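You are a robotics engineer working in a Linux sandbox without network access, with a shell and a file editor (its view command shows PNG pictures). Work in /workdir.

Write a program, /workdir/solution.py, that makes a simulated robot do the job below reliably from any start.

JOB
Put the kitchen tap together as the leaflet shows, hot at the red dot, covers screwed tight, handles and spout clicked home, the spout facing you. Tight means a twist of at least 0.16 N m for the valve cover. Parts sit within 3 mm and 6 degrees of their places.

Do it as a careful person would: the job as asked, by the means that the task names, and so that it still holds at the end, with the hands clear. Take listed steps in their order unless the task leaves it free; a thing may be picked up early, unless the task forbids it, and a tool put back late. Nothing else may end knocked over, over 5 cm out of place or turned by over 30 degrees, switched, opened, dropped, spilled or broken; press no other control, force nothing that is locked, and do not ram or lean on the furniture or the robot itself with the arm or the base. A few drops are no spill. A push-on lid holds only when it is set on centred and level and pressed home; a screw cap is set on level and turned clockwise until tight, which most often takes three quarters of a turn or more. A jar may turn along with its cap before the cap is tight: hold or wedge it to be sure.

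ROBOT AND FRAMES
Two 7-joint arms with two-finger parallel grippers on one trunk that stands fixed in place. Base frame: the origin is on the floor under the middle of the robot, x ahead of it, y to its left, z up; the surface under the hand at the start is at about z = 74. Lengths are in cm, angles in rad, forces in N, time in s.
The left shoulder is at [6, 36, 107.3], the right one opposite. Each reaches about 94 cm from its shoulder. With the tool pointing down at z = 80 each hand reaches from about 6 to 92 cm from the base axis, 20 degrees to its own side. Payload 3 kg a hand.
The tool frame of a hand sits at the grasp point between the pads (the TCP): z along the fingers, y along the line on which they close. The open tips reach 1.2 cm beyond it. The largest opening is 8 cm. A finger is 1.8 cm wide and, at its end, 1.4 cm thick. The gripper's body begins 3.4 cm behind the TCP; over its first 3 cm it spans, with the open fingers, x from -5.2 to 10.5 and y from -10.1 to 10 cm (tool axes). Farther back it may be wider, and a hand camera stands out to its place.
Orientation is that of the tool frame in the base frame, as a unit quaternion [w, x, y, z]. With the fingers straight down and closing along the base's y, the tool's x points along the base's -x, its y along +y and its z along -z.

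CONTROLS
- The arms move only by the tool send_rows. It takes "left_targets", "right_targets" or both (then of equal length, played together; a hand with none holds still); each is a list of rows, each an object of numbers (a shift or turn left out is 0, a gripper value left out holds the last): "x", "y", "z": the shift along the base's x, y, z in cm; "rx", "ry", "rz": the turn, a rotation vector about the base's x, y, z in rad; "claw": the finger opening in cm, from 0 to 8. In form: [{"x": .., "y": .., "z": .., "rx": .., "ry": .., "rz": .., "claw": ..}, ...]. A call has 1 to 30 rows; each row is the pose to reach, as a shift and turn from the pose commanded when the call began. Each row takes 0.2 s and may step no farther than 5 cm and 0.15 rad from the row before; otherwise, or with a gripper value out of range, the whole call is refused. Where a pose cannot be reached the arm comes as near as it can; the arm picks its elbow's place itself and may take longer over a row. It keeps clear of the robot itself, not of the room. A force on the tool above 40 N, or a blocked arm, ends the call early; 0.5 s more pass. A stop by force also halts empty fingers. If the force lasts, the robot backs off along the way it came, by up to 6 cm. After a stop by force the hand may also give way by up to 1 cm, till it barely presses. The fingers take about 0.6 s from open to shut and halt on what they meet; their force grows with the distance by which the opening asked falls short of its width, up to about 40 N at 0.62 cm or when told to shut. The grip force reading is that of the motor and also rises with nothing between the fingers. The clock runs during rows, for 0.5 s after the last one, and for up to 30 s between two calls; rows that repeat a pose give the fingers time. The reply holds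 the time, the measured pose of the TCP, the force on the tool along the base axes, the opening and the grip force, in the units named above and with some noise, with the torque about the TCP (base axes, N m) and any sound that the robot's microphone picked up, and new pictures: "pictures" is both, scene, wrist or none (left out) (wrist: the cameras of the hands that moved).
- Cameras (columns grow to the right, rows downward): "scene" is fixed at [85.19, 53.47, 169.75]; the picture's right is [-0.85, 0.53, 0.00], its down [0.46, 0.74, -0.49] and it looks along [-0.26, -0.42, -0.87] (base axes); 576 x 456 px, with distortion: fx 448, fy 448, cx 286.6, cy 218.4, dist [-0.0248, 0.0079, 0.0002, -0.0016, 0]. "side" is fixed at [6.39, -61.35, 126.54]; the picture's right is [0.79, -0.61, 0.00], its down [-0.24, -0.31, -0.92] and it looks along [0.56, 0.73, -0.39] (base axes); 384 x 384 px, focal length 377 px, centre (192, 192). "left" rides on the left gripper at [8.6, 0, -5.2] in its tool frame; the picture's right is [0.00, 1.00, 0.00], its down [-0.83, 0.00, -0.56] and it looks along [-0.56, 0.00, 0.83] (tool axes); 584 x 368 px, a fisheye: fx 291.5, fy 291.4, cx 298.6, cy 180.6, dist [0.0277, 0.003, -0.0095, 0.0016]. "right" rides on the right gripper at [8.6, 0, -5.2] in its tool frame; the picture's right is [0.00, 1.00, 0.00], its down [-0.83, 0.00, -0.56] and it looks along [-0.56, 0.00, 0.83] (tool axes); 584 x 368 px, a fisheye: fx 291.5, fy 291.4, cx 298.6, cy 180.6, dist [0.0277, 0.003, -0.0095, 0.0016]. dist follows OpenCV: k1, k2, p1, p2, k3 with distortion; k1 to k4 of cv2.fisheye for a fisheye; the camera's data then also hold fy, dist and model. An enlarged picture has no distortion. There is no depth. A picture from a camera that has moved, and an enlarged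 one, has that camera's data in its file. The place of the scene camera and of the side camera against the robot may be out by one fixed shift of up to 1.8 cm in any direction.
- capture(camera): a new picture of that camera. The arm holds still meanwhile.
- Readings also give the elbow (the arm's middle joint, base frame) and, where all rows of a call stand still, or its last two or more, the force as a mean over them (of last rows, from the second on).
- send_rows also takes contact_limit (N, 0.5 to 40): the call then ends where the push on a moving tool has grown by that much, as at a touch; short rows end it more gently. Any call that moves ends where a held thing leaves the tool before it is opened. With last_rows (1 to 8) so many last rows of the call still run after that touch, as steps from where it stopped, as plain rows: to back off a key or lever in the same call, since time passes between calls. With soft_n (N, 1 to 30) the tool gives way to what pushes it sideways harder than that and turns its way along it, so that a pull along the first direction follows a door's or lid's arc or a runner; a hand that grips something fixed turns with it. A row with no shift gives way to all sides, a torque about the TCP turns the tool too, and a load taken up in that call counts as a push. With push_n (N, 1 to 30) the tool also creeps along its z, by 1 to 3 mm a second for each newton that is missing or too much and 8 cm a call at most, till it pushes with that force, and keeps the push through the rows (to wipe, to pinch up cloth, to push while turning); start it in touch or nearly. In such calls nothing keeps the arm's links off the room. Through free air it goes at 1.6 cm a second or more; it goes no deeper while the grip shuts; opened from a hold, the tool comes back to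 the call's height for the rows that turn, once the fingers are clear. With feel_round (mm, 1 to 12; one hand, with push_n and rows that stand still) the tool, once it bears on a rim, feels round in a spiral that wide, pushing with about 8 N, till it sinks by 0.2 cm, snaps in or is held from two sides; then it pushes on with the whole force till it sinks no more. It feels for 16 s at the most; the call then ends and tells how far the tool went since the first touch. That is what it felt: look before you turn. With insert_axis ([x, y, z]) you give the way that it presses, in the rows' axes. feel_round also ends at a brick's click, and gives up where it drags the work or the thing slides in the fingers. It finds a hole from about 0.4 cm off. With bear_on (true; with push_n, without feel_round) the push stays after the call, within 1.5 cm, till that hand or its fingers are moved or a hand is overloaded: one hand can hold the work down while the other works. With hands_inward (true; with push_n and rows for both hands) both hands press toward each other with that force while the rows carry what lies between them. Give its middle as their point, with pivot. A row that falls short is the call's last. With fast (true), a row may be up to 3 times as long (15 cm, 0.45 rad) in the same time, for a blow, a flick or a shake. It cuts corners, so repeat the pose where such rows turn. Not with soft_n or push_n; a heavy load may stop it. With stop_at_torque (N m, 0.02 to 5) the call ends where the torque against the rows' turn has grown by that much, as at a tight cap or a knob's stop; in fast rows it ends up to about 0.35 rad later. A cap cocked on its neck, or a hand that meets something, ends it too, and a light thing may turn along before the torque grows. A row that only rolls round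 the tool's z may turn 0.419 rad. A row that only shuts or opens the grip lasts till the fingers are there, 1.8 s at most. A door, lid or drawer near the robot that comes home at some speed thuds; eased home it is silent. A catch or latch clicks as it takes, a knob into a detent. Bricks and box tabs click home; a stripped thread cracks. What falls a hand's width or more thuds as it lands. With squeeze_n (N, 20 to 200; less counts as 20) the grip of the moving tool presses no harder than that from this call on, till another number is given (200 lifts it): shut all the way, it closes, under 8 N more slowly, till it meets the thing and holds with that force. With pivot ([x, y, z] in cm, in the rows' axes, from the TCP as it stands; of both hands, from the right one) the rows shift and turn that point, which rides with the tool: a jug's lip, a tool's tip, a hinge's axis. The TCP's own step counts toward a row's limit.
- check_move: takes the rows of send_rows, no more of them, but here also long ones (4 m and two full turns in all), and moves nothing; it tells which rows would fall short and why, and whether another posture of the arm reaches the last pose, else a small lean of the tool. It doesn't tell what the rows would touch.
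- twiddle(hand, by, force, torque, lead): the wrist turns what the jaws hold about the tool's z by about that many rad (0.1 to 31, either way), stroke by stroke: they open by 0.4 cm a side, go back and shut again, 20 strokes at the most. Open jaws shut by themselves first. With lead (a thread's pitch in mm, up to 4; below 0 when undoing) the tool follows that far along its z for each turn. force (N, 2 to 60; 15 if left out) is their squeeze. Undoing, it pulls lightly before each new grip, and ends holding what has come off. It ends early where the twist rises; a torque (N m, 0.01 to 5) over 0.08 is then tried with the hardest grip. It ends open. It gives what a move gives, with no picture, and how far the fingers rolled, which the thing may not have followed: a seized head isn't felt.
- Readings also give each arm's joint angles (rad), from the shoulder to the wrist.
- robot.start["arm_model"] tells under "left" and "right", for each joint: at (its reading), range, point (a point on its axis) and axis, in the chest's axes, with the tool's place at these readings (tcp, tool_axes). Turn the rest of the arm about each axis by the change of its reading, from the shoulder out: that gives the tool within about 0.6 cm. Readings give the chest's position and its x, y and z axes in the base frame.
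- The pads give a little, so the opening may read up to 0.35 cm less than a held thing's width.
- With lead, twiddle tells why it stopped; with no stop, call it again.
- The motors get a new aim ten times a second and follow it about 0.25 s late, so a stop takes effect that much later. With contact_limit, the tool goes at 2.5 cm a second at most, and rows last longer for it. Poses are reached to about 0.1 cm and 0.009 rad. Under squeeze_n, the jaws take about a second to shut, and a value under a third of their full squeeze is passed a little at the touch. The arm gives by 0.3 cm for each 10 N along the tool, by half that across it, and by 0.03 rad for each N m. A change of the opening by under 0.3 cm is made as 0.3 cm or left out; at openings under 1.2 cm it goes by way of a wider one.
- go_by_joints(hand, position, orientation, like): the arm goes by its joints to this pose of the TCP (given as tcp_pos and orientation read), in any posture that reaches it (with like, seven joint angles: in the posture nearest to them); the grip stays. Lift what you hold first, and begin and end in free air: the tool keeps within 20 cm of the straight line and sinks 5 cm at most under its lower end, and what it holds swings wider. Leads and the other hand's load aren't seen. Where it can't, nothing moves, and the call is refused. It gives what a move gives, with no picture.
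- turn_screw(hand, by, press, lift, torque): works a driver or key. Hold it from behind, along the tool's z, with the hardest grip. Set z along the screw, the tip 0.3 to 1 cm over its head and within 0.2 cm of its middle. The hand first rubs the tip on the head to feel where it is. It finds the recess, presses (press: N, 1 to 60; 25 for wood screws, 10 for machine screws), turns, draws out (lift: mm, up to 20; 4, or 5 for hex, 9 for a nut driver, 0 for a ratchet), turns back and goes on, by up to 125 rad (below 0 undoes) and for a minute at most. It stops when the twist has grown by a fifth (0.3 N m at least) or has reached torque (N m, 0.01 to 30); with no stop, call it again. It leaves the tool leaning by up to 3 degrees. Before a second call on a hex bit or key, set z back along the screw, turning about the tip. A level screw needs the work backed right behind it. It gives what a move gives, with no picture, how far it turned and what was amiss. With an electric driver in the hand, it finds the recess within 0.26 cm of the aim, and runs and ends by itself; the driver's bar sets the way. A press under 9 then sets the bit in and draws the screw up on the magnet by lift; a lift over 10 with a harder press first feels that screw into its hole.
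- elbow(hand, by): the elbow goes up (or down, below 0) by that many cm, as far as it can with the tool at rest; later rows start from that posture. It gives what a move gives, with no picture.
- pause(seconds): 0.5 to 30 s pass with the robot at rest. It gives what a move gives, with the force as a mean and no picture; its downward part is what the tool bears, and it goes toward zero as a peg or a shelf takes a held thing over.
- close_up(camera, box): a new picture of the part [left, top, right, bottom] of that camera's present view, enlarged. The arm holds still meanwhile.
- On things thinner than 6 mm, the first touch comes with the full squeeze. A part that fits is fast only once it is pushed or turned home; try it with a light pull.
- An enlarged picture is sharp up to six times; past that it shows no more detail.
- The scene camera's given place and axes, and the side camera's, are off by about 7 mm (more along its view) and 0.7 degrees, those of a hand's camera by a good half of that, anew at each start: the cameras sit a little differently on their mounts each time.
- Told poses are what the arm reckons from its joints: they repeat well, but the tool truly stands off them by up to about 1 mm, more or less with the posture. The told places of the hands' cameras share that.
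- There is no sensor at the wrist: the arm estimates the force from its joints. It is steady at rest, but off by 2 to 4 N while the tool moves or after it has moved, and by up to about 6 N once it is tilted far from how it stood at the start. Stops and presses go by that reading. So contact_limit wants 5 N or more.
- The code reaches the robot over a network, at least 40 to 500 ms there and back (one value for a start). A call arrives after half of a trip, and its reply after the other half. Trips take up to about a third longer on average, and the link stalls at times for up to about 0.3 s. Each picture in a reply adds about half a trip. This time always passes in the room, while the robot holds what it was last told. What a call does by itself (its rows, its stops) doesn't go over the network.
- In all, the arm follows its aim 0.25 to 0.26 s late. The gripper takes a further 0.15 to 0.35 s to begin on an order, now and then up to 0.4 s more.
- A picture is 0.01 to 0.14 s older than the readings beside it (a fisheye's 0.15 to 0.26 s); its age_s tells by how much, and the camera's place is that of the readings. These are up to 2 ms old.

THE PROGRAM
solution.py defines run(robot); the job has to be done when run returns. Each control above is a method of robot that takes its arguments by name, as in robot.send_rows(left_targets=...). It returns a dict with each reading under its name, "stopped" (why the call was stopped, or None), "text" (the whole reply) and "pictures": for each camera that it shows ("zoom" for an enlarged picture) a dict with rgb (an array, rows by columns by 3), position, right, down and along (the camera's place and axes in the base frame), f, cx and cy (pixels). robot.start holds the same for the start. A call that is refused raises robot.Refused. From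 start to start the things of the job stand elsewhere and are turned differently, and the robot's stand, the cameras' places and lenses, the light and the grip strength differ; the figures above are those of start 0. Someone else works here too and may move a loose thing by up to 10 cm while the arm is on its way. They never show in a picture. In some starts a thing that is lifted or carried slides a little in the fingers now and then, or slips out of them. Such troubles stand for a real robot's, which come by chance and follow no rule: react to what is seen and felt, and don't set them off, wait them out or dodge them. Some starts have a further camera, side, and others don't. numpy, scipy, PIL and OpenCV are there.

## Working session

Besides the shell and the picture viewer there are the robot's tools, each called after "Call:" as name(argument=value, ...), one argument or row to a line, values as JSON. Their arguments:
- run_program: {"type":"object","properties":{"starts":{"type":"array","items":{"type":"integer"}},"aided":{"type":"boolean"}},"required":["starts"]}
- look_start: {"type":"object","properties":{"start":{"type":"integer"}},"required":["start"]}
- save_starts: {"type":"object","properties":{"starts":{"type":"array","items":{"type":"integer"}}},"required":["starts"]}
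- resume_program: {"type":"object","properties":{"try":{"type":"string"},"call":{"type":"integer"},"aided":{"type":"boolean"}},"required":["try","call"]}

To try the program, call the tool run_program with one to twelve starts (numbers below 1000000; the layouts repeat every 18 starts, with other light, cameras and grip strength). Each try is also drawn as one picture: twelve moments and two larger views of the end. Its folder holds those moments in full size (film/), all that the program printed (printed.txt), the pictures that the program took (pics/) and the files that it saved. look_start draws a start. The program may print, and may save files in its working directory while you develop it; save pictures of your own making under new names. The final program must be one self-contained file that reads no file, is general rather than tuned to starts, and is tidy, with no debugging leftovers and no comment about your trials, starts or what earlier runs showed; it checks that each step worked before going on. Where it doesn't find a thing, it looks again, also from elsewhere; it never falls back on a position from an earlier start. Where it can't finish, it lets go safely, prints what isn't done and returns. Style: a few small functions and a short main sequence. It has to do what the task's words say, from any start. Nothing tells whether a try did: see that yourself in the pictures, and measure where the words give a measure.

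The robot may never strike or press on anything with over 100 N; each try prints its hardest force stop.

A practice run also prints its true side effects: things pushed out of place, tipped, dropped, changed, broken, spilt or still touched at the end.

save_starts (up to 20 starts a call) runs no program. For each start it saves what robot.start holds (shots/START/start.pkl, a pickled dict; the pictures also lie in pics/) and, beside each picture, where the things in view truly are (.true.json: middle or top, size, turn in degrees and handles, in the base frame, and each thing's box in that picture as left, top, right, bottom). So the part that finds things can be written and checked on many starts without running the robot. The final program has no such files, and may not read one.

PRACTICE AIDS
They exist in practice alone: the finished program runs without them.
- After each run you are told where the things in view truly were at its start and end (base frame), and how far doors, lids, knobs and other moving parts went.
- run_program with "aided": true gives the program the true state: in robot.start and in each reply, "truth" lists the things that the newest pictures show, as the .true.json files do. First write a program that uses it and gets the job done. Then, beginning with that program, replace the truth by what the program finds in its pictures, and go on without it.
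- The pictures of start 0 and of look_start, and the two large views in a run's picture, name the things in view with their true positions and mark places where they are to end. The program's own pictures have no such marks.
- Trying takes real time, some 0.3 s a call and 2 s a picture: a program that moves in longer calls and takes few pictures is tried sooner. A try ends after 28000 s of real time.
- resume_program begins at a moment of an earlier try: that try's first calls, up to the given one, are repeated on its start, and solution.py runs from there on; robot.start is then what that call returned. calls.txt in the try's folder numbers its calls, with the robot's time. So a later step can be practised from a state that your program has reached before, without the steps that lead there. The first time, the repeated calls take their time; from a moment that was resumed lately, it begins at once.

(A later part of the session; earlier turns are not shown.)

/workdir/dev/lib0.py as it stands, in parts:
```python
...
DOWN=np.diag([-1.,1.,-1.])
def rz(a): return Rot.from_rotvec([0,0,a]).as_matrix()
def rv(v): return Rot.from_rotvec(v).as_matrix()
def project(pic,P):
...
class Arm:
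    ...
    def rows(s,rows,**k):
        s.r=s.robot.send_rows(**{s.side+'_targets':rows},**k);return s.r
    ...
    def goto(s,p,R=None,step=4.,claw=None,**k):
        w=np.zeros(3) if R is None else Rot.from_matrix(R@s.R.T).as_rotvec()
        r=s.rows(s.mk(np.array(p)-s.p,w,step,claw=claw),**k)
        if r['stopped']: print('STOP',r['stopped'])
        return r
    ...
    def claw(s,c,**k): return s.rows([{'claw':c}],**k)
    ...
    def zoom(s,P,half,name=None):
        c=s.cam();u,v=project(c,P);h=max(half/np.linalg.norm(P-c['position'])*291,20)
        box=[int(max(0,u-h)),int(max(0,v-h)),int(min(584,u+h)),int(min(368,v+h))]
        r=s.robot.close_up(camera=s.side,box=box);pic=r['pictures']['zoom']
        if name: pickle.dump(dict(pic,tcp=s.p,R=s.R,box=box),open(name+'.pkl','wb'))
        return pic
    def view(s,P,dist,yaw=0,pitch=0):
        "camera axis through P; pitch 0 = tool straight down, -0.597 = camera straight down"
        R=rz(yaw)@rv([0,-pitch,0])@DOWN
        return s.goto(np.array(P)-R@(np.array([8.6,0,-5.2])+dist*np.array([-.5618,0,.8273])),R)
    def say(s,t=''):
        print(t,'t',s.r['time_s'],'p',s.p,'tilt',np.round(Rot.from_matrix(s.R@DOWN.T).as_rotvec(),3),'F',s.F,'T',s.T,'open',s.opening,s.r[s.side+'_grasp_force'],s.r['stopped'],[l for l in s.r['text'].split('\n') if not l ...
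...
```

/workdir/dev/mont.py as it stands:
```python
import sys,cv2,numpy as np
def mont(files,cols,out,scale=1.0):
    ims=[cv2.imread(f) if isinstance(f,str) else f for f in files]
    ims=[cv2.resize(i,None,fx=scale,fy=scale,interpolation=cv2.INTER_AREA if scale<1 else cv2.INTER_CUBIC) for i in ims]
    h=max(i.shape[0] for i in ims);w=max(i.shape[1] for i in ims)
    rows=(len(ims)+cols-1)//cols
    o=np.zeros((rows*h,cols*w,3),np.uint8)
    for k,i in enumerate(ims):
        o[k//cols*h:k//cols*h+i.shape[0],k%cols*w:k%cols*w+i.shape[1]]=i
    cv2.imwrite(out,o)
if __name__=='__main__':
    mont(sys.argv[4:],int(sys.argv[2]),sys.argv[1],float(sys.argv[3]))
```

View /workdir/dev/a.png

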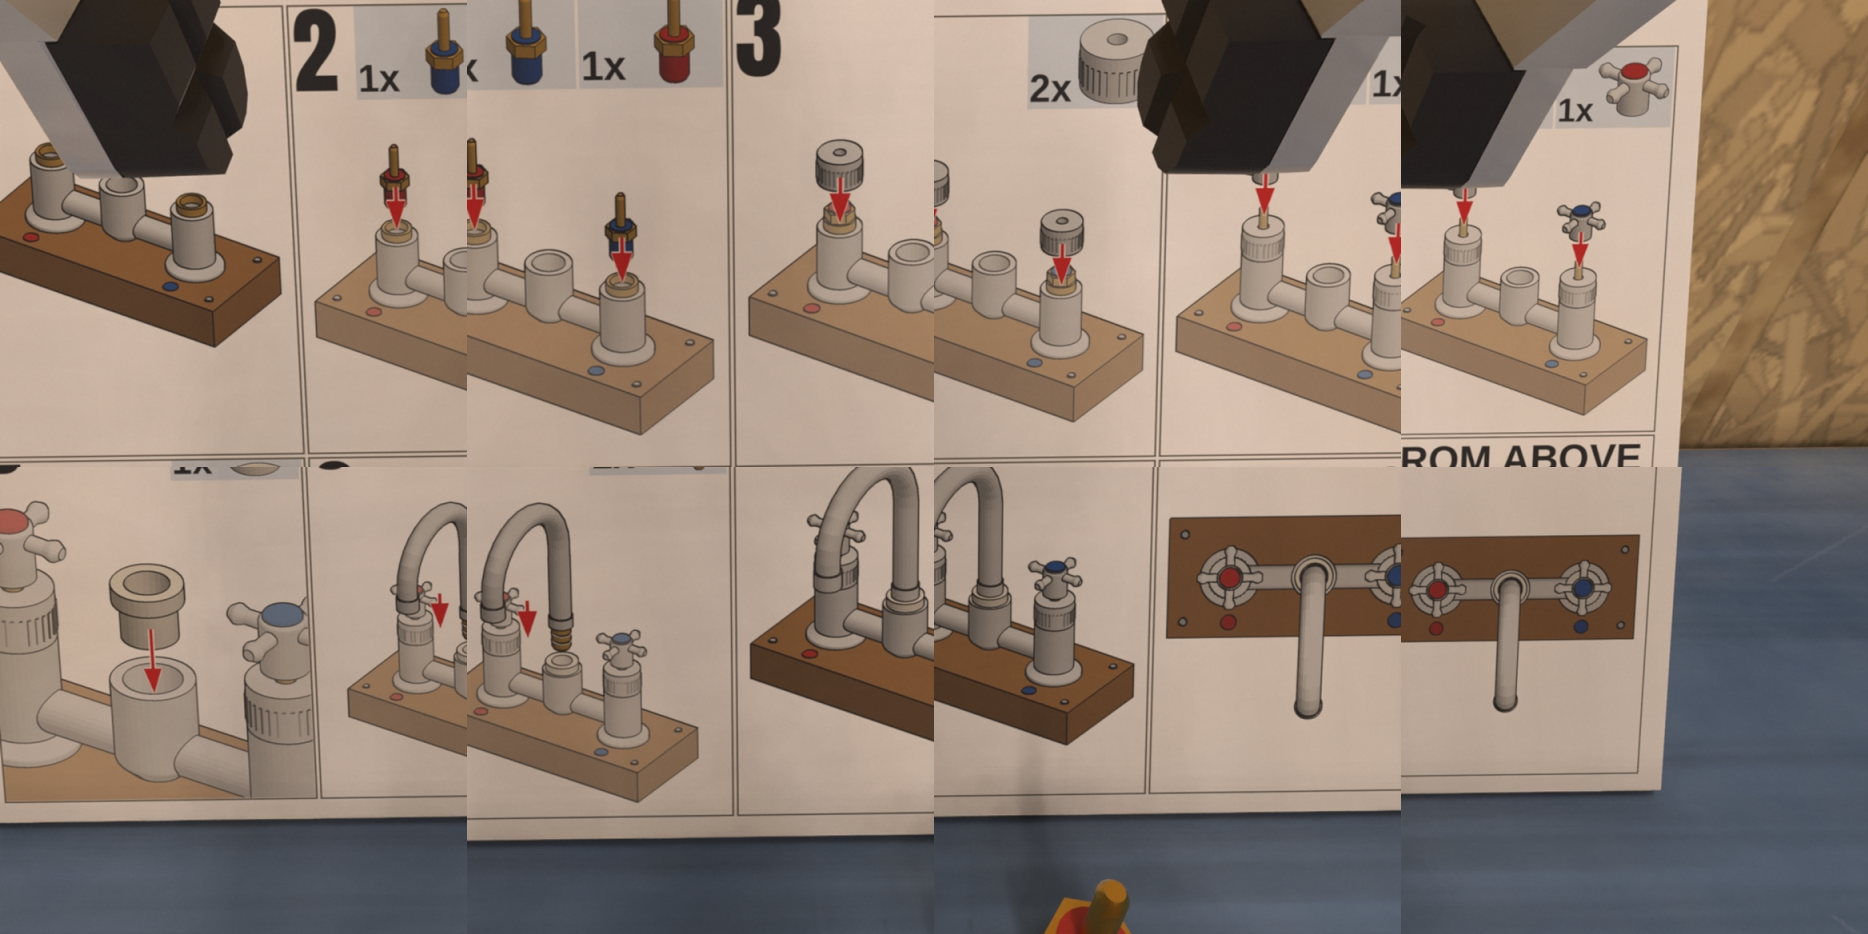

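View /workdir/dev/b.png

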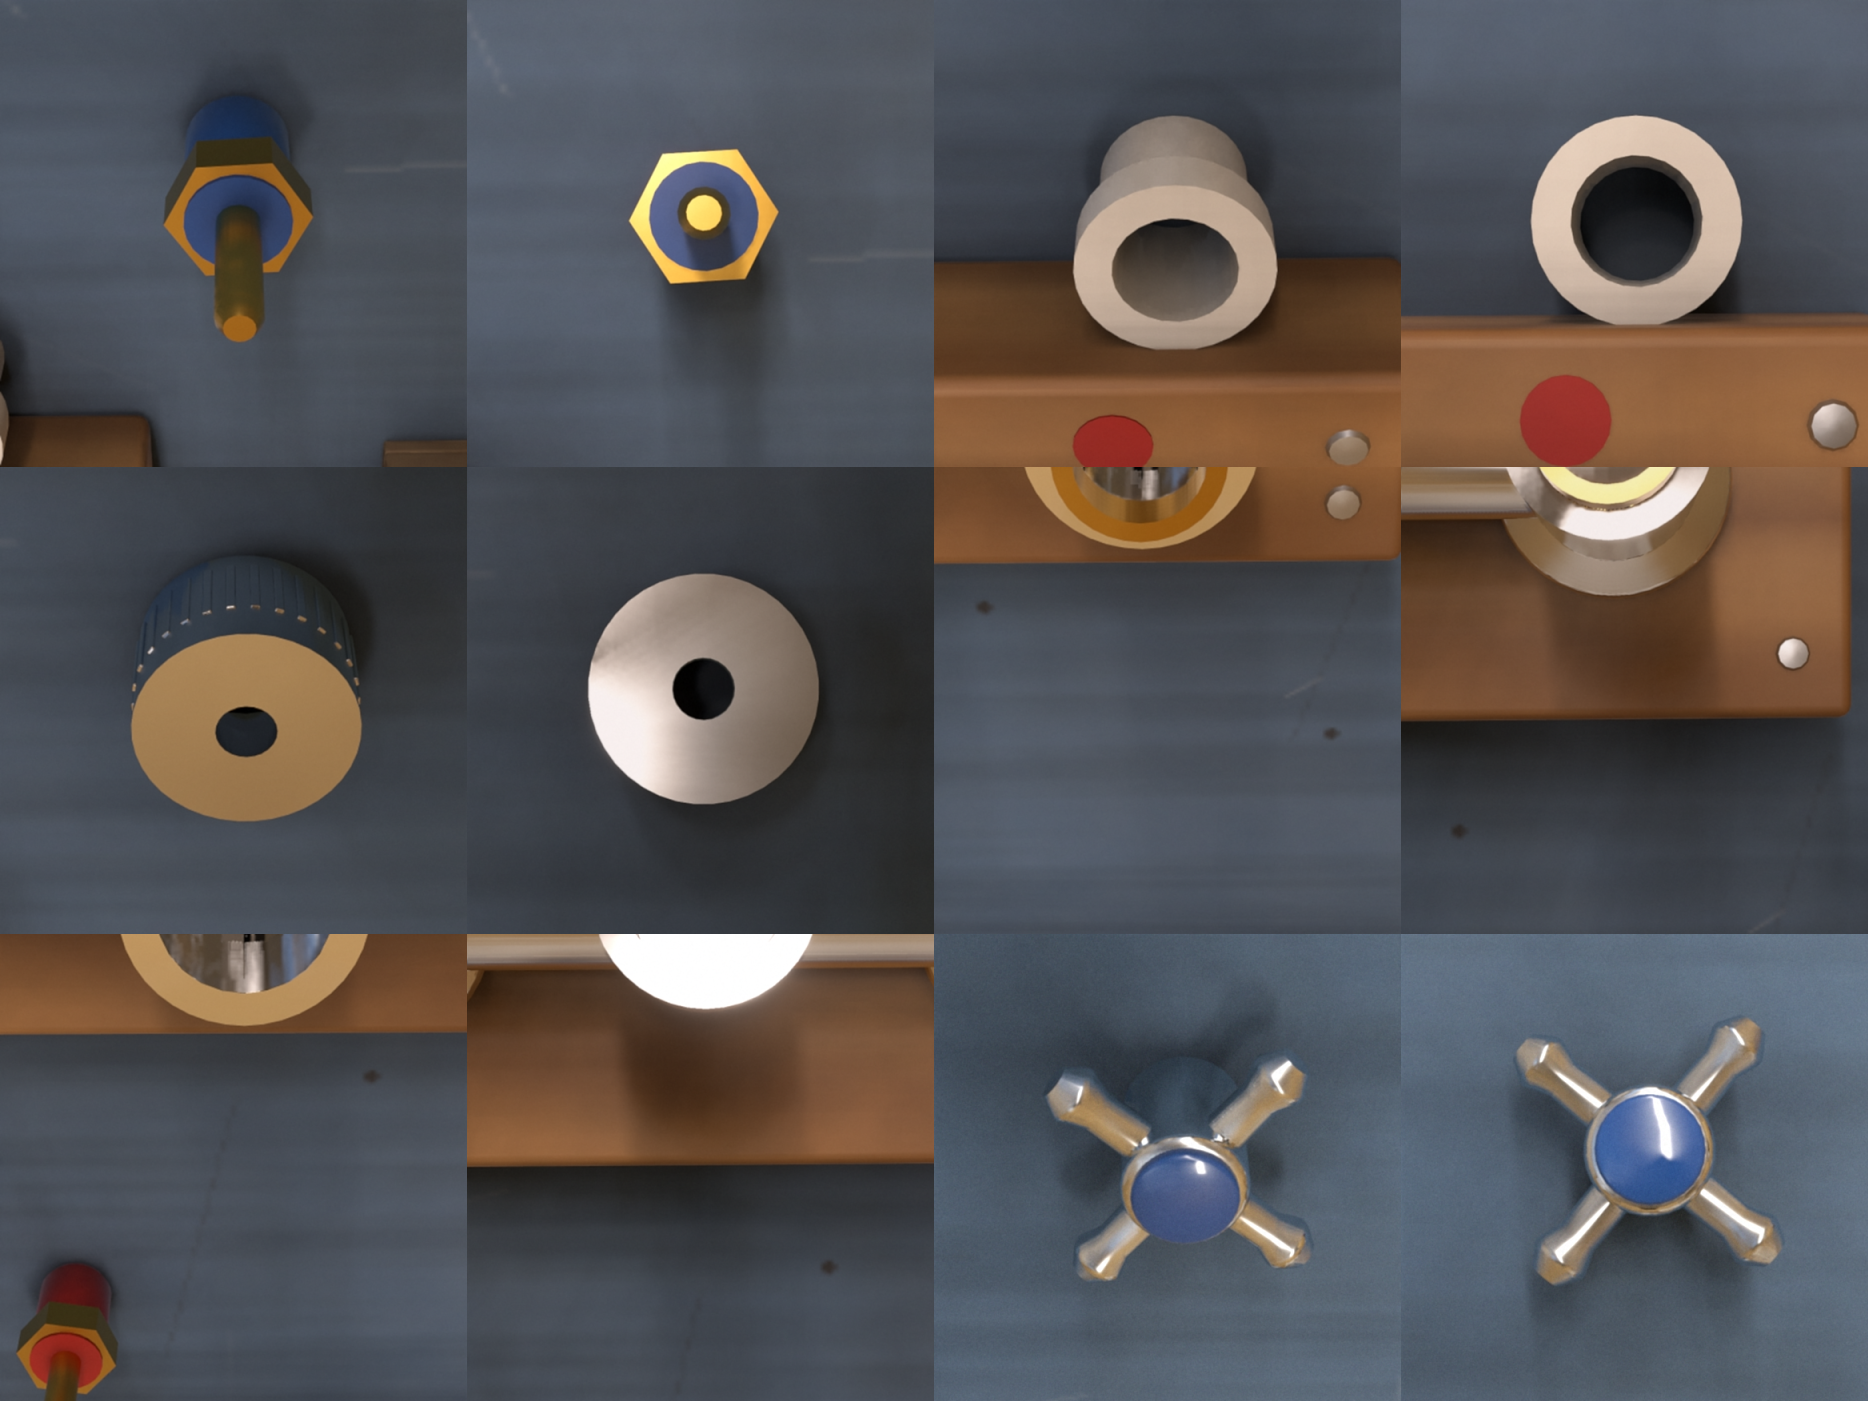

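View /workdir/dev/c.png

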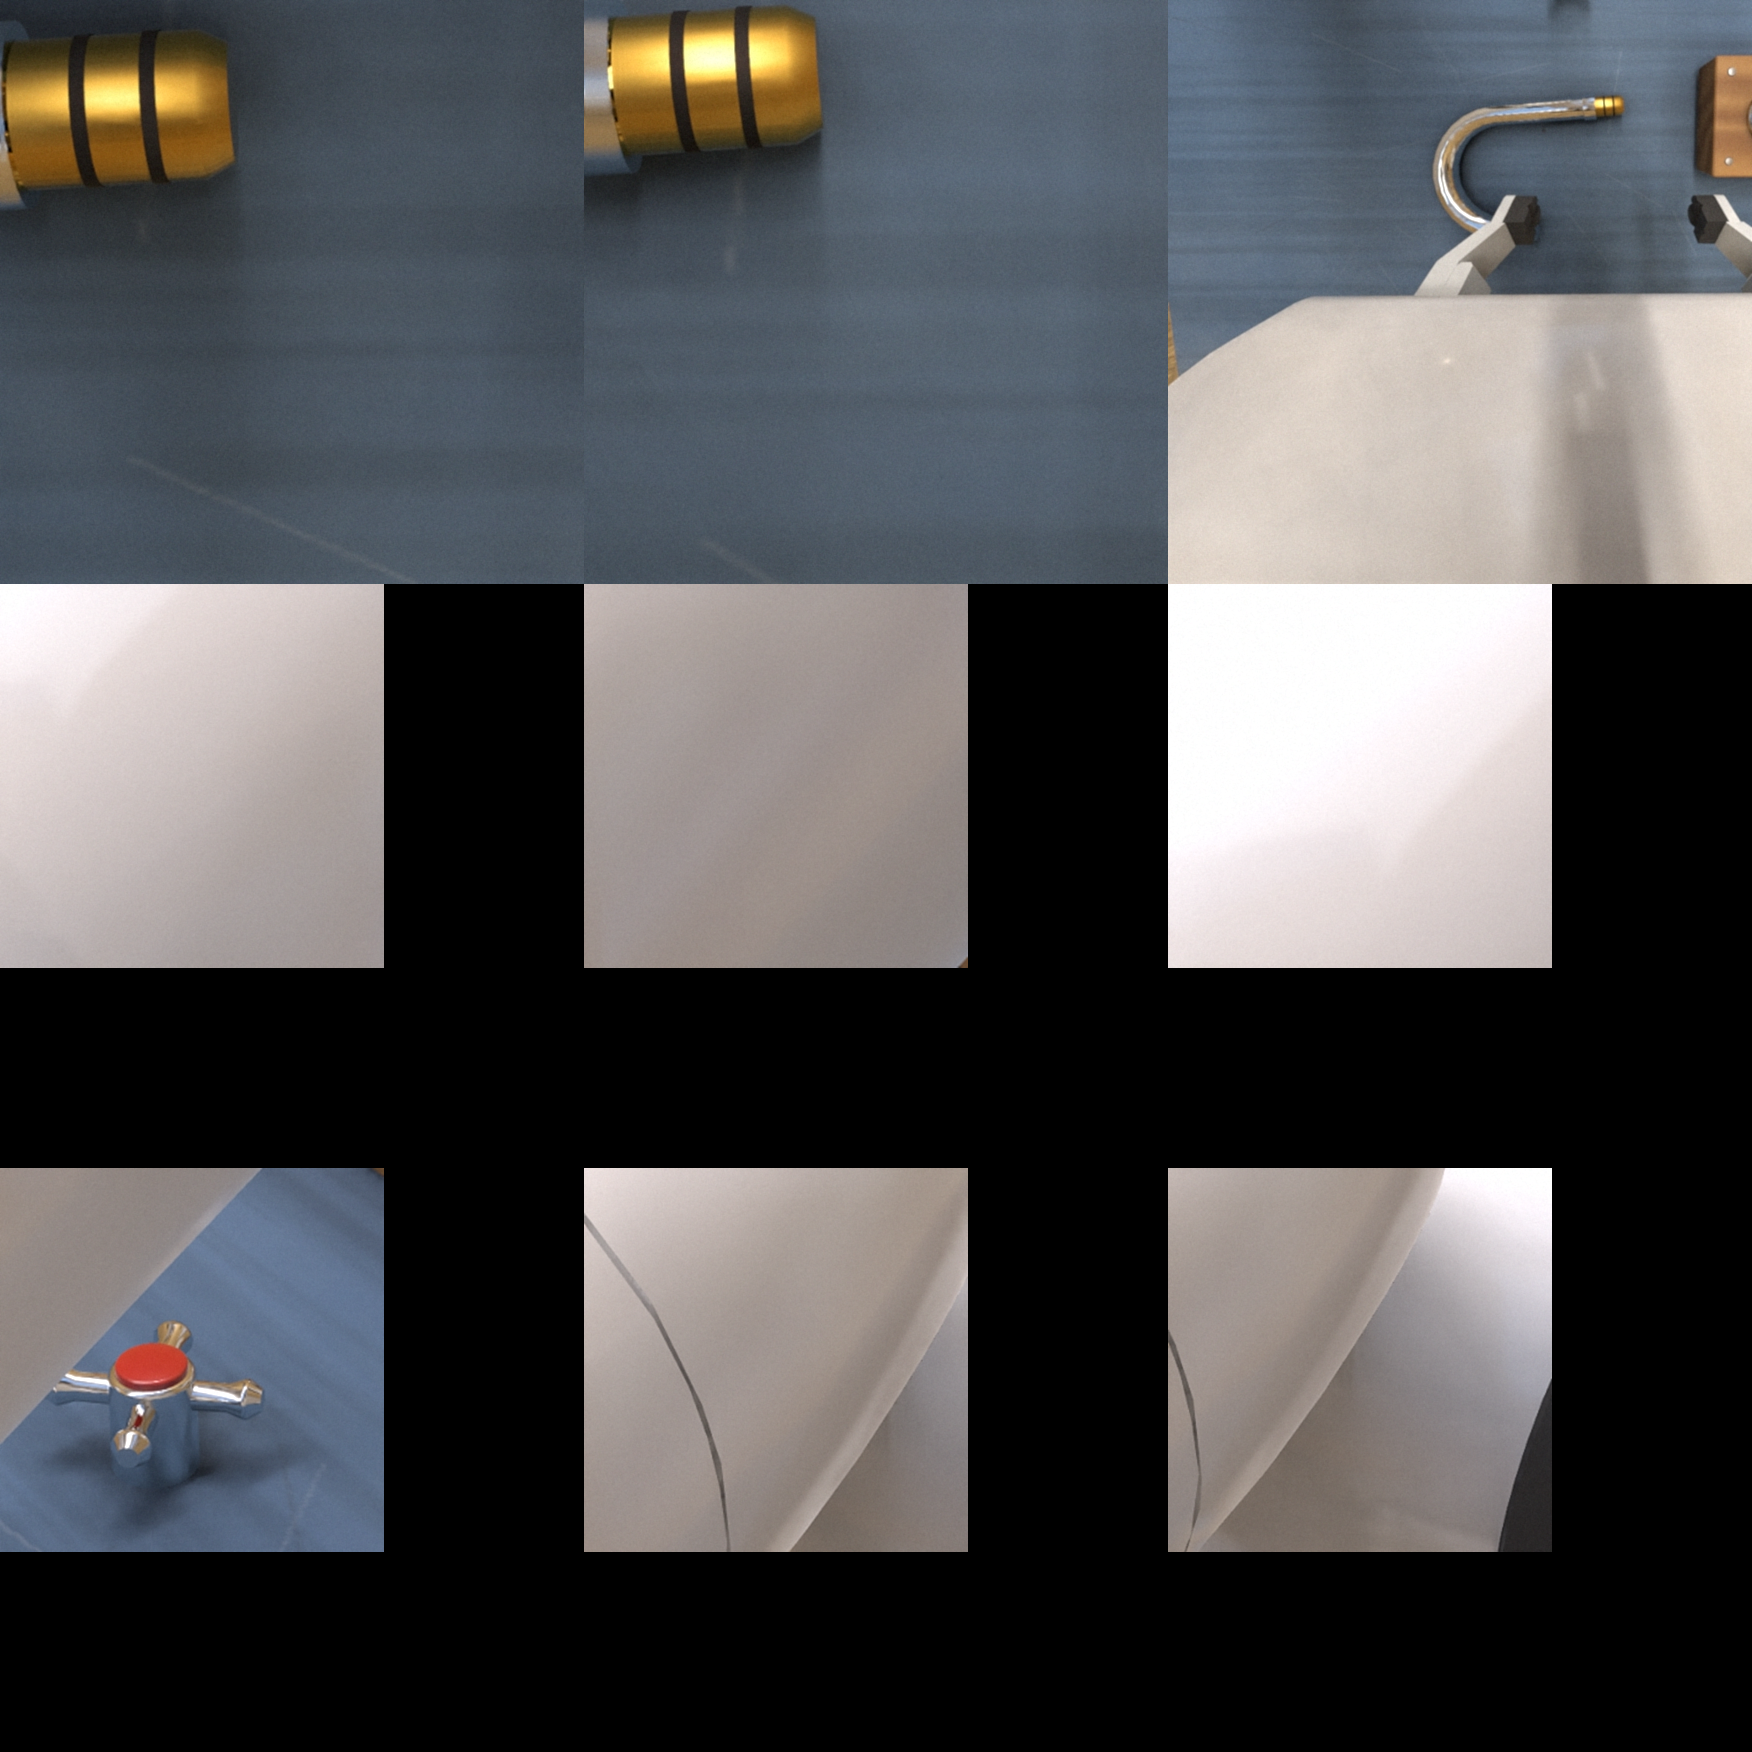

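```bash
cd /workdir; cat >> dev/lib0.py <<'E'
def ray(pic,uv):
    uv=np.asarray(uv,float)
    a=(uv[...,0]-pic['cx'])/pic['f'];b=(uv[...,1]-pic['cy'])/pic.get('fy',pic['f'])
    if pic.get('model')=='fisheye':
        k=pic['dist'];rd=np.hypot(a,b);th=rd.copy()
        for _ in range(8): th=rd/(1+k[0]*th**2+k[1]*th**4+k[2]*th**6+k[3]*th**8)
        s=np.sin(th)/np.maximum(rd,1e-9);a,b,c=a*s,b*s,np.cos(th)
    else: c=np.ones_like(a)
    d=a[...,None]*pic['right']+b[...,None]*pic['down']+c[...,None]*pic['along']
    return d/np.linalg.norm(d,axis=-1,keepdims=True)
def onplane(pic,uv,z):
    d=ray(pic,uv);return pic['position']+d*((z-pic['position'][2])/d[...,2])[...,None]
E
python3 - <<'E'
import sys;sys.path.insert(0,'dev')
from lib0 import *
d=pickle.load(open('shots/0/start.pkl','rb'));p=d['pictures']['left']
for uv,z in (((286,121),77.5),((191,125),77.5),((286,168),84.5),((234,167),83.5),((183,166),84.5)): print(onplane(p,uv,z))
E
cat > dev/e1.py <<'E'
def run(robot):
    L=Arm(robot,'left');Rr=Arm(robot,'right')
    Rr.goto([50,-35,110],DOWN)
    C=np.array([64.5,14.2,79])
    k=0
    for yaw,pitch,dist in ((0,0,30),(0,-.5,30),(-1.2,-.2,30),(0.8,-.2,30),(1.57,0,30),(0,.4,28)):
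        L.view(C,dist,yaw,pitch);L.rows([{}]*2);L.say();L.zoom(C,13,f'board{k}')
        for j,P in enumerate(([65,21.7,81],[65,14.2,82],[65,6.7,81])):
            L.zoom(np.array(P),6,f'board{k}_{j}')
        k+=1
    L.goto([50,30,105],DOWN)
    L.zoom(L.p,6,'fingers8')
    L.claw(2);L.zoom(L.p,2.5,'fingers2');L.claw(8)
    # hands seen by one another
    L.goto([55,15,112],DOWN)
    Rr.goto([55,-22,112],DOWN)
    Rr.view(np.array([55,15,119]),45,1.5708,0.9737);Rr.say();L.say();Rr.zoom(np.array([53,15,122]),15,'hand_y')
    pickle.dump((L.p,L.R),open('hand_y_pose.pkl','wb'))
    L.goto([55,15,112],rz(1.5708)@DOWN);Rr.zoom(np.array([55,15,122]),15,'hand_x');pickle.dump((L.p,L.R),open('hand_x_pose.pkl','wb'))
    L.goto([55,15,112],DOWN);L.goto([55,15,112],rz(-1.5708)@DOWN);L.claw(3);Rr.zoom(np.array([55,15,122]),15,'hand_mx');pickle.dump((L.p,L.R),open('hand_mx_pose.pkl','wb'))
E
cat dev/lib0.py dev/e1.py > solution.py
```

```text
[60.2000723  21.54260366 77.5       ]
[60.45928545  6.51019369 77.5       ]
[64.21255345 21.71231362 84.5       ]
[64.62795793 14.24526517 83.5       ]
[63.76660688  6.96067787 84.5       ]
```

Call:
run_program(
  starts=[0],
)

```text
start 0: the program ran to its end; ended at 50 s after 52 calls; force stops 0; side effects: none; picture: runs/004_start0/film.png
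truly, at the start (base frame, cm): hot tap valve middle [79.9, 9.4, 77.0], turned 50.0 degrees; cold tap valve middle [52.1, 29.0, 77.0], turned -117.0 degrees; spout bush middle [57.3, 22.6, 75.4], turned -11.0 degrees; valve cover middle [71.6, 47.5, 75.3], turned -61.0 degrees; hot tap handle middle [45.9, 3.0, 75.6], turned 135.0 degrees; valve cover middle [54.7, 43.4, 75.3], turned -149.0 degrees; cold tap handle middle [50.8, -12.5, 75.6], turned -40.0 degrees; tap spout middle [69.8, -16.6, 75.2], turned -122.0 degrees
truly, at the end (base frame, cm): hot tap valve middle [79.9, 9.4, 77.0], turned 50.0 degrees; cold tap valve middle [52.1, 29.0, 77.0], turned -117.0 degrees; spout bush middle [57.3, 22.6, 75.4], turned -11.0 degrees; valve cover middle [71.6, 47.5, 75.3], turned -61.0 degrees; hot tap handle middle [45.9, 3.0, 75.6], turned 135.0 degrees; valve cover middle [54.7, 43.4, 75.3], turned -149.0 degrees; cold tap handle middle [50.8, -12.5, 75.6], turned -40.0 degrees; tap spout middle [69.8, -16.6, 75.2], turned -122.0 degrees
 t 4.2 p [56.22 14.21 98.59] tilt [0. 0. 0.] F [-0.6  0.  -1.2] T [-0.14 -0.11  0.06] open 8.0 0.0 None ["left joints allow a turn about the tool's z of: [4.014, -1.571]"]
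 t 7.5 p [ 66.63  14.19 100.21] tilt [ 0.002  0.497 -0.004] F [ 0.2 -0.8  0.2] T [-0.17 -0.14  0.04] open 8.0 0.1 None ["left joints allow a turn about the tool's z of: [4.363, -1.92]"]
 t 11.8 p [63.06 18.1  99.8 ] tilt [ 0.123  0.177 -1.189] F [-0.4  0.3  0.4] T [-0.09 -0.25 -0.05] open 8.0 0.0 None ["left joints allow a turn about the tool's z of: [3.316, -2.793]"]
 t 17.4 p [61.58 11.17 99.98] tilt [-0.082  0.185  0.796] F [ 0.7  0.4 -1.1] T [-0.07  0.07  0.08] open 8.0 0.0 None ["left joints allow a turn about the tool's z of: [5.411, -1.047]"]
 t 21.1 p [64.43  5.97 98.56] tilt [-0.002  0.002  1.568] F [-0.3  0.4 -0.8] T [-0.09 -0.2   0.12] open 8.0 0.0 None ["left joints allow a turn about the tool's z of: [6.109, 0.0]"]
 t 26.0 p [50.98 14.17 92.81] tilt [ 0.004 -0.399  0.   ] F [-0.3  1.3  0. ] T [-0.18 -0.04  0.1 ] open 8.0 0.0 None ["left joints allow a turn about the tool's z of: [4.712, -0.873]"]
 t 38.1 p [ 54.98 -20.87 123.21] tilt [ 0.758 -0.762  1.435] F [3.9 0.1 0. ] T [0.17 0.26 0.52] open 8.0 0.0 None ["right joints allow a turn about the tool's z of: [3.84, -1.92]"]
 t 33.3 p [ 55.02  15.   112.03] tilt [ 0.004 -0.004  0.002] F [ 0.   1.5 -0.9] T [-0.34 -0.08  0.06] open 8.0 0.2 None ["left joints allow a turn about the tool's z of: [4.014, -1.571]"]
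```

```bash
cd /workdir; python3 - <<'E'
import sys;sys.path.insert(0,'dev')
from lib0 import *
from mont import mont
def L(n): return pickle.load(open(f'runs/004_start0/{n}.pkl','rb'))
mont([L(n)['rgb'][...,::-1] for n in ('hand_y','hand_x','hand_mx','fingers8','fingers2','board0')],3,'dev/a.png',1)
mont([L(n)['rgb'][...,::-1] for n in ('board0_0','board0_1','board1_0','board2_0','board4_1','board5_1')],3,'dev/b.png',1)
E
```

```text
(no output)
```

View /workdir/dev/a.png

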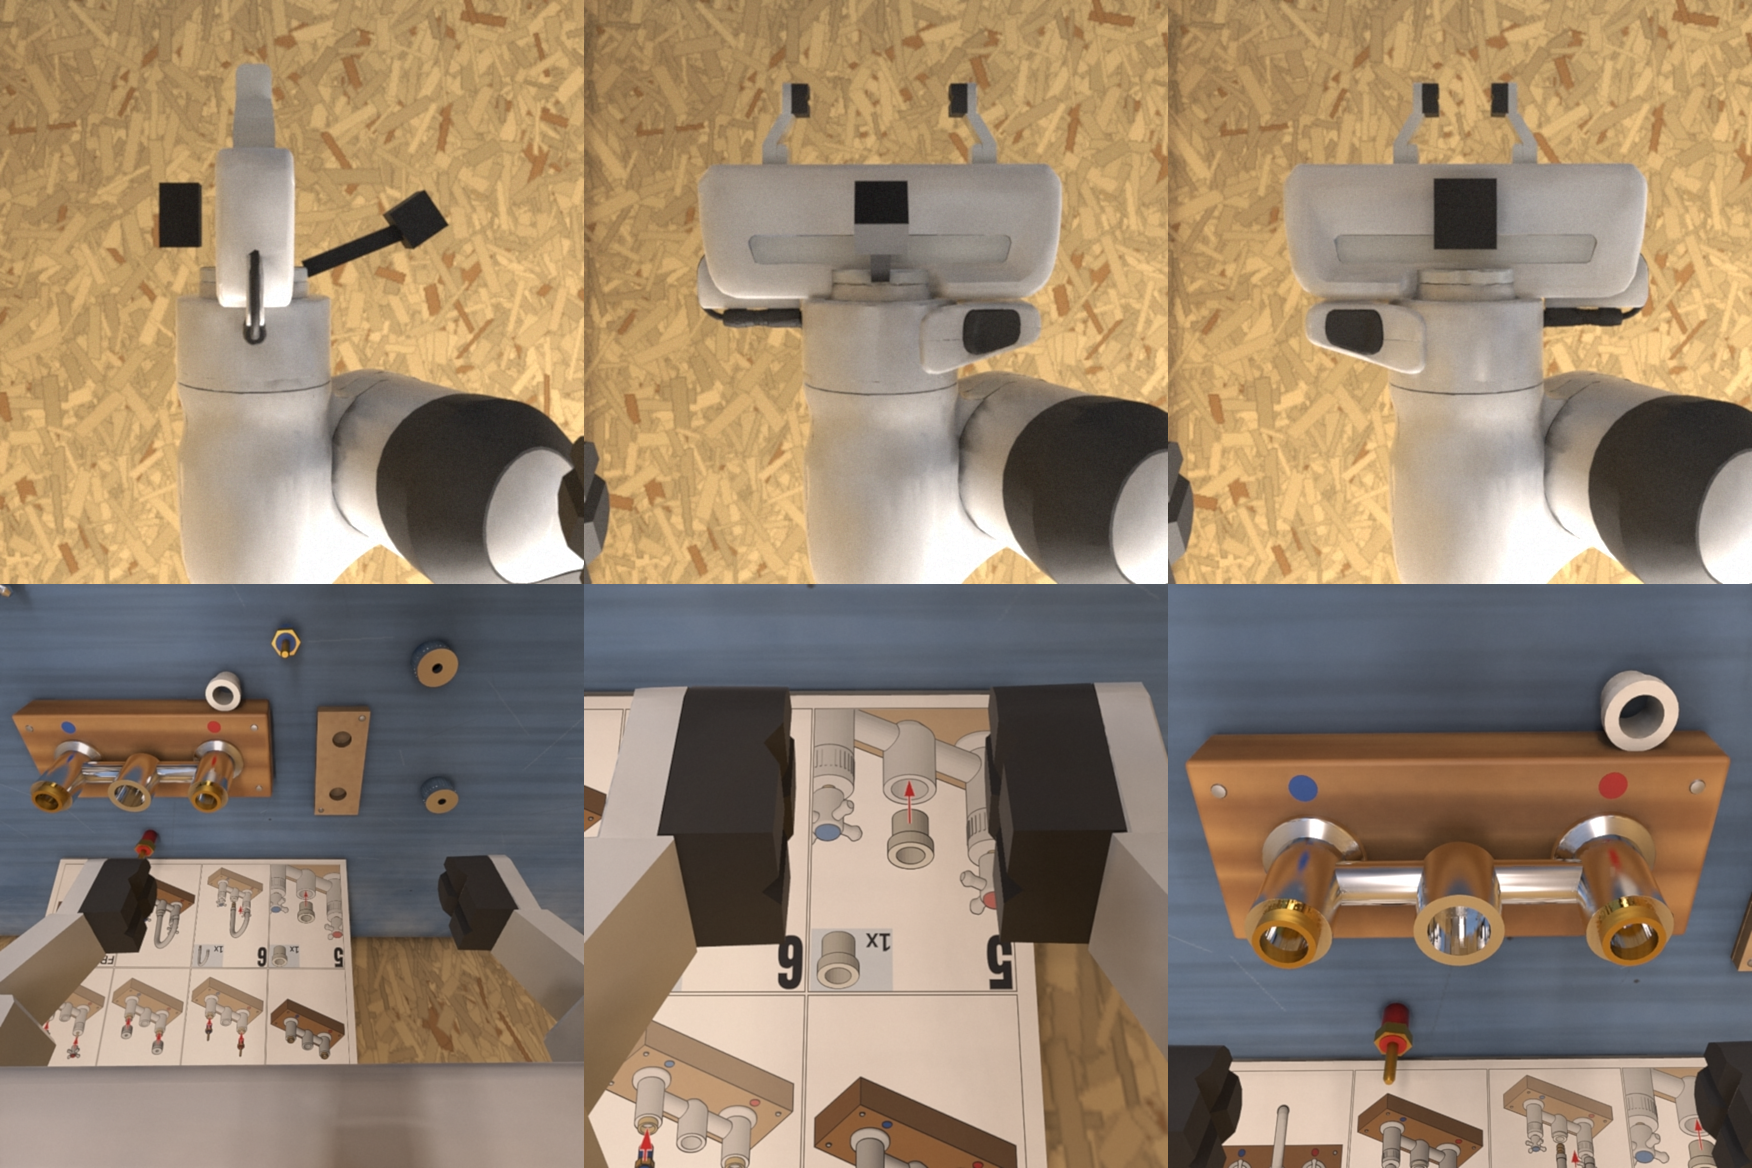

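View /workdir/dev/b.png

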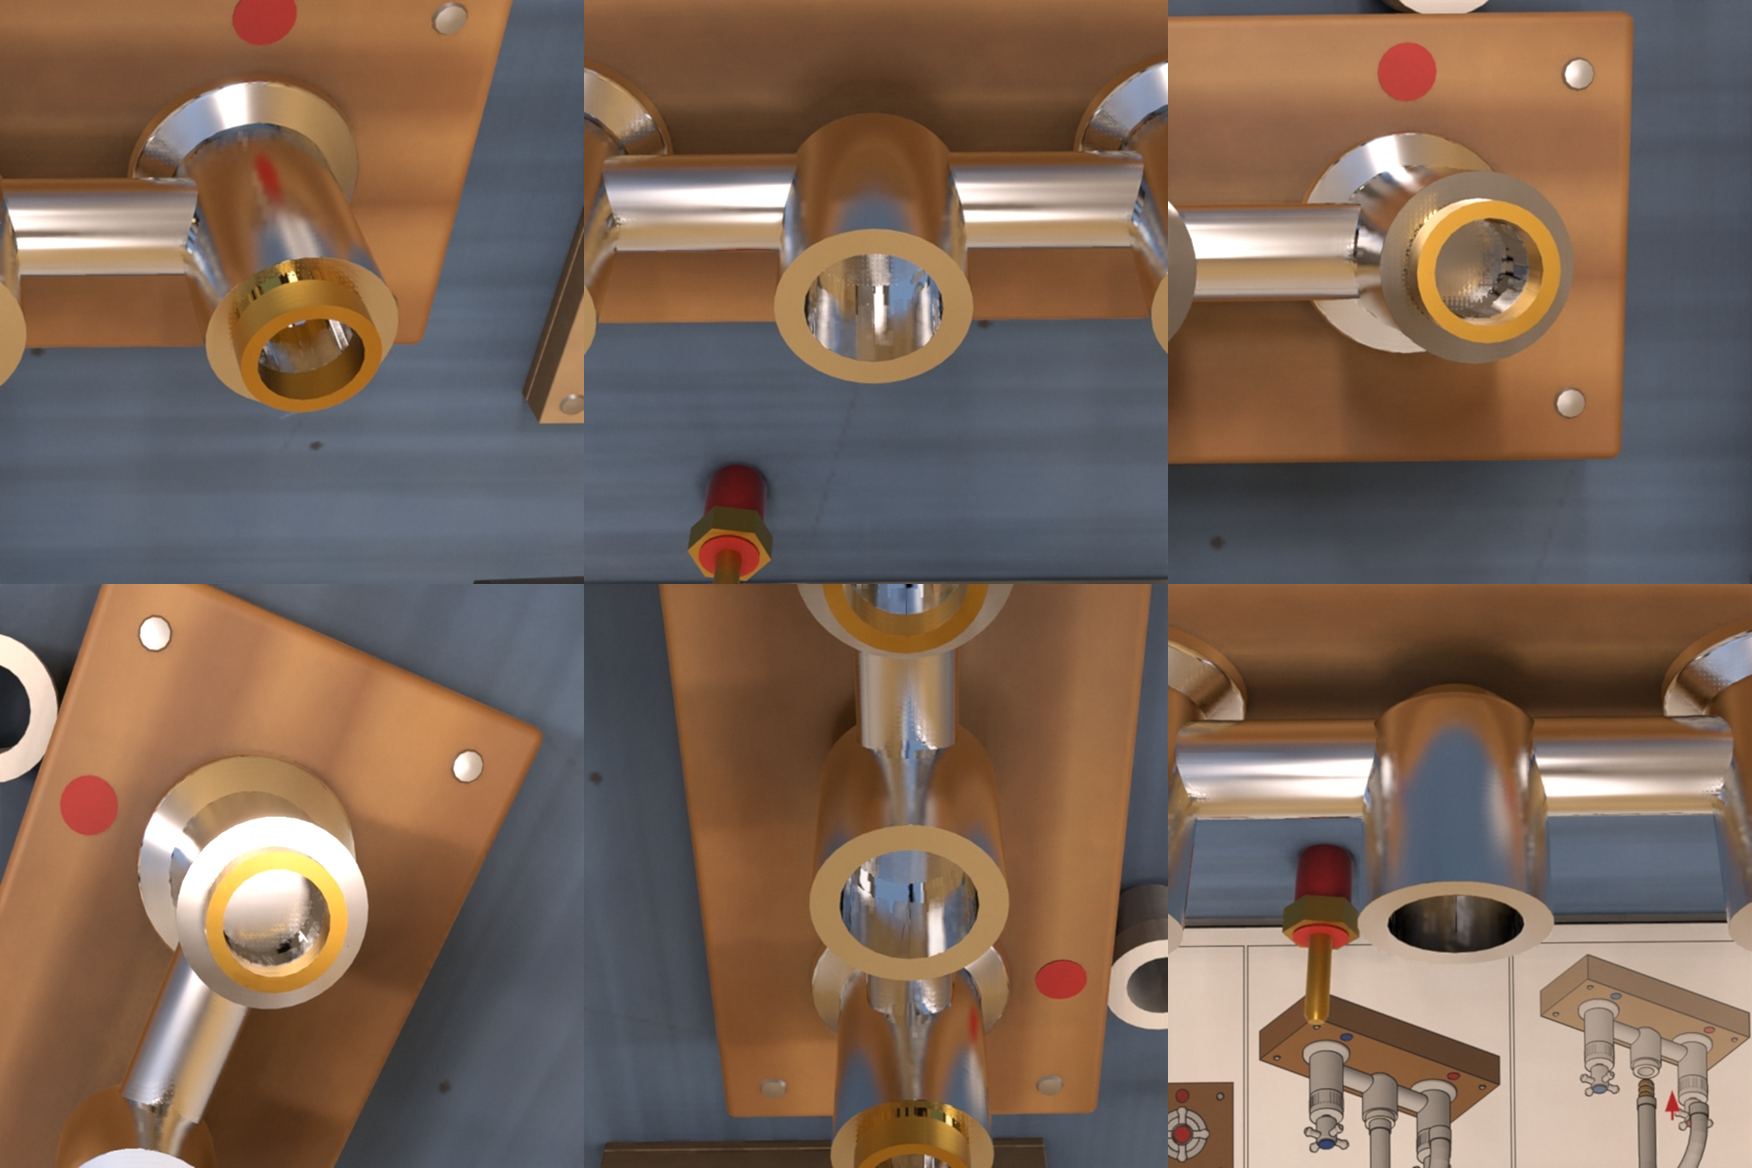

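```bash
cd /workdir; cat > dev/fit0.py <<'E'
from lib0 import *
from scipy.optimize import least_squares
def corr(pic,m):
    C=np.stack([pic['right'],pic['down'],pic['along']],1);D=C@rv(m[3:])
    return dict(pic,position=pic['position']+C@m[:3],right=D[:,0],down=D[:,1],along=D[:,2])
def circle(c,r,n=72,a0=0,a1=2*np.pi,B=np.eye(3)):
    a=np.linspace(a0,a1,n,endpoint=False)
    P=np.array(c)+r*np.c_[np.cos(a),np.sin(a),0*a]@B.T;T=np.c_[-np.sin(a),np.cos(a),0*a]@B.T
    return P,T
def normals(pic,P,T):
    uv=project(pic,P);t=project(pic,P+.01*T)-uv;t/=np.linalg.norm(t,axis=1,keepdims=True)
    return uv,np.c_[t[:,1],-t[:,0]]
def snap(pic,uv,n,reach):
    if 'sm' not in pic: pic['sm']=cv2.GaussianBlur(pic['rgb'].astype(np.float32),(0,0),.8)
    s=np.arange(-reach-1,reach+1.01,.5)
    q=(uv[:,None]+n[:,None]*s[None,:,None]).astype(np.float32)
    pr=cv2.remap(pic['sm'],q[...,0],q[...,1],cv2.INTER_LINEAR,borderMode=cv2.BORDER_REPLICATE)
    g=np.linalg.norm(pr[:,2:]-pr[:,:-2],axis=2);s=s[1:-1]
    k=np.argmax((g*(1-.6*(s/(reach+1))**2))[:,1:-1],1)+1;i=np.arange(len(k))
    a,b,c=g[i,k-1],g[i,k],g[i,k+1]
    off=s[k]+.5*np.clip(.5*(a-c)/np.minimum(a-2*b+c,-1e-6),-1,1)
    h,w=pic['rgb'].shape[:2]
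    ok=(uv[:,0]>reach)&(uv[:,0]<w-reach)&(uv[:,1]>reach)&(uv[:,1]<h-reach)&(b>3)
    return uv+n*off[:,None],ok
def fit(model,x0,reaches=(10,6,4,3,2,2),prior=None,verbose=True):
    "model(x) -> list of (pic(with corrected pose),raw pic,P,T)"
    x=np.array(x0,float)
    for reach in reaches:
        obs=[]
        for pic,raw,P,T in model(x):
            uv,n=normals(pic,P,T);e,ok=snap(raw,uv,n,reach);obs.append((e,n,ok))
        def res(x):
            r=[(((project(pic,P)-e)*n).sum(1))[ok] for (pic,raw,P,T),(e,n,ok) in zip(model(x),obs)]
            if prior: r.append(prior(x))
            return np.concatenate(r)
        s=least_squares(res,x,loss='cauchy',f_scale=max(reach/4,.5),max_nfev=12,x_scale='jac');x=s.x
    if verbose: print('median res',np.median(abs(s.fun)).round(3),'n',len(s.fun))
    return x
def draw(items,scale=1):
    ims={}
    for pic,raw,P,T in items:
        im=ims.setdefault(id(raw),cv2.resize(raw['rgb'][...,::-1].copy(),None,fx=scale,fy=scale,interpolation=cv2.INTER_CUBIC))
        for u,v in (project(pic,P)+.5)*scale-.5:
            if abs(u)<5000 and abs(v)<5000: cv2.circle(im,(int(u*16),int(v*16)),10,(0,255,0),-1,cv2.LINE_AA,4)
    return list(ims.values())
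E
cat > dev/m1.py <<'E'
from fit0 import *
from mont import mont
np.set_printoptions(precision=3,suppress=True,linewidth=150)
def L(n): return pickle.load(open(f'../runs/004_start0/{n}.pkl','rb'))
pics=[L(f'board{k}') for k in range(6)]
def blob(pic,ch,near):
    im=pic['rgb'].astype(float)+1
    m=((im[...,0]>2.4*im[...,1])&(im[...,2]>.7*im[...,1])) if ch==0 else (im[...,2]>1.45*im[...,1])&(im[...,2]>1.8*im[...,0])
    n,lab,st,c=cv2.connectedComponentsWithStats(m.astype(np.uint8))
    d=np.linalg.norm(c-project(pic,near),axis=1)+1e3*(st[:,4]<100)
    k=d.argmin();return c[k] if d[k]<30 else None
obs=[(p,j,blob(p,j,P)) for p in pics for j,P in enumerate(([60.2,21.5,77.5],[60.4,6.5,77.5]))]
print([o[2] for o in obs]);obs=[o for o in obs if o[2] is not None]
s=least_squares(lambda x:np.concatenate([project(corr(p,x[:6]),x[6+3*j:9+3*j])-uv for p,j,uv in obs]+[x[:3]*.3]),[0]*6+[60.2,21.5,77.5,60.4,6.5,77.5],loss='soft_l1')
print(s.x,s.fun);np.save('cal0.npy',s.x)
m=s.x[:6]
def tri(lst):
    return least_squares(lambda X:np.concatenate([project(corr(L(n),m),X)-uv for n,uv in lst]),[64,14,80])
for lst in ([('board0_0',(311,360)),('board1_0',(1488-1168,271)),('board2_0',(276,920-584))],[('board0_1',(874-584,306)),('board4_1',(909-584,902-584)),('board5_1',(1455-1168,922-584))]):
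    r=tri(lst);print(r.x,r.fun)
E
cd dev; python3 m1.py
```

```text
[array([444.784, 201.099]), array([134.69, 203.88]), array([435.186, 204.626]), array([145.183, 207.954]), array([270.627, 115.378]), array([178.523, 373.865]), array([443.427, 317.745]), array([240.81 , 112.247]), array([366.128, 378.117]), array([385.097, 128.98 ]), array([450.015, 216.09 ]), array([126.5, 219. ])]
[ 0.024  0.354  0.101  0.002 -0.003  0.    60.419 21.426 77.818 60.517  6.507 77.879] [-0.064  0.118  0.207  0.03  -0.26   0.606  0.14   0.186 -0.218 -0.302 -0.303 -0.035  0.245 -0.116  0.149 -0.606  0.127 -0.057 -0.256 -0.173  0.063
  0.088  0.162  0.304  0.007  0.106  0.03 ]
[64.518 21.495 84.559] [ 0.244 -0.051  0.12   1.694 -1.637 -0.335]
[64.503 14.031 83.742] [-0.855 -1.17  -1.12   1.872 -0.609 -0.494]
```

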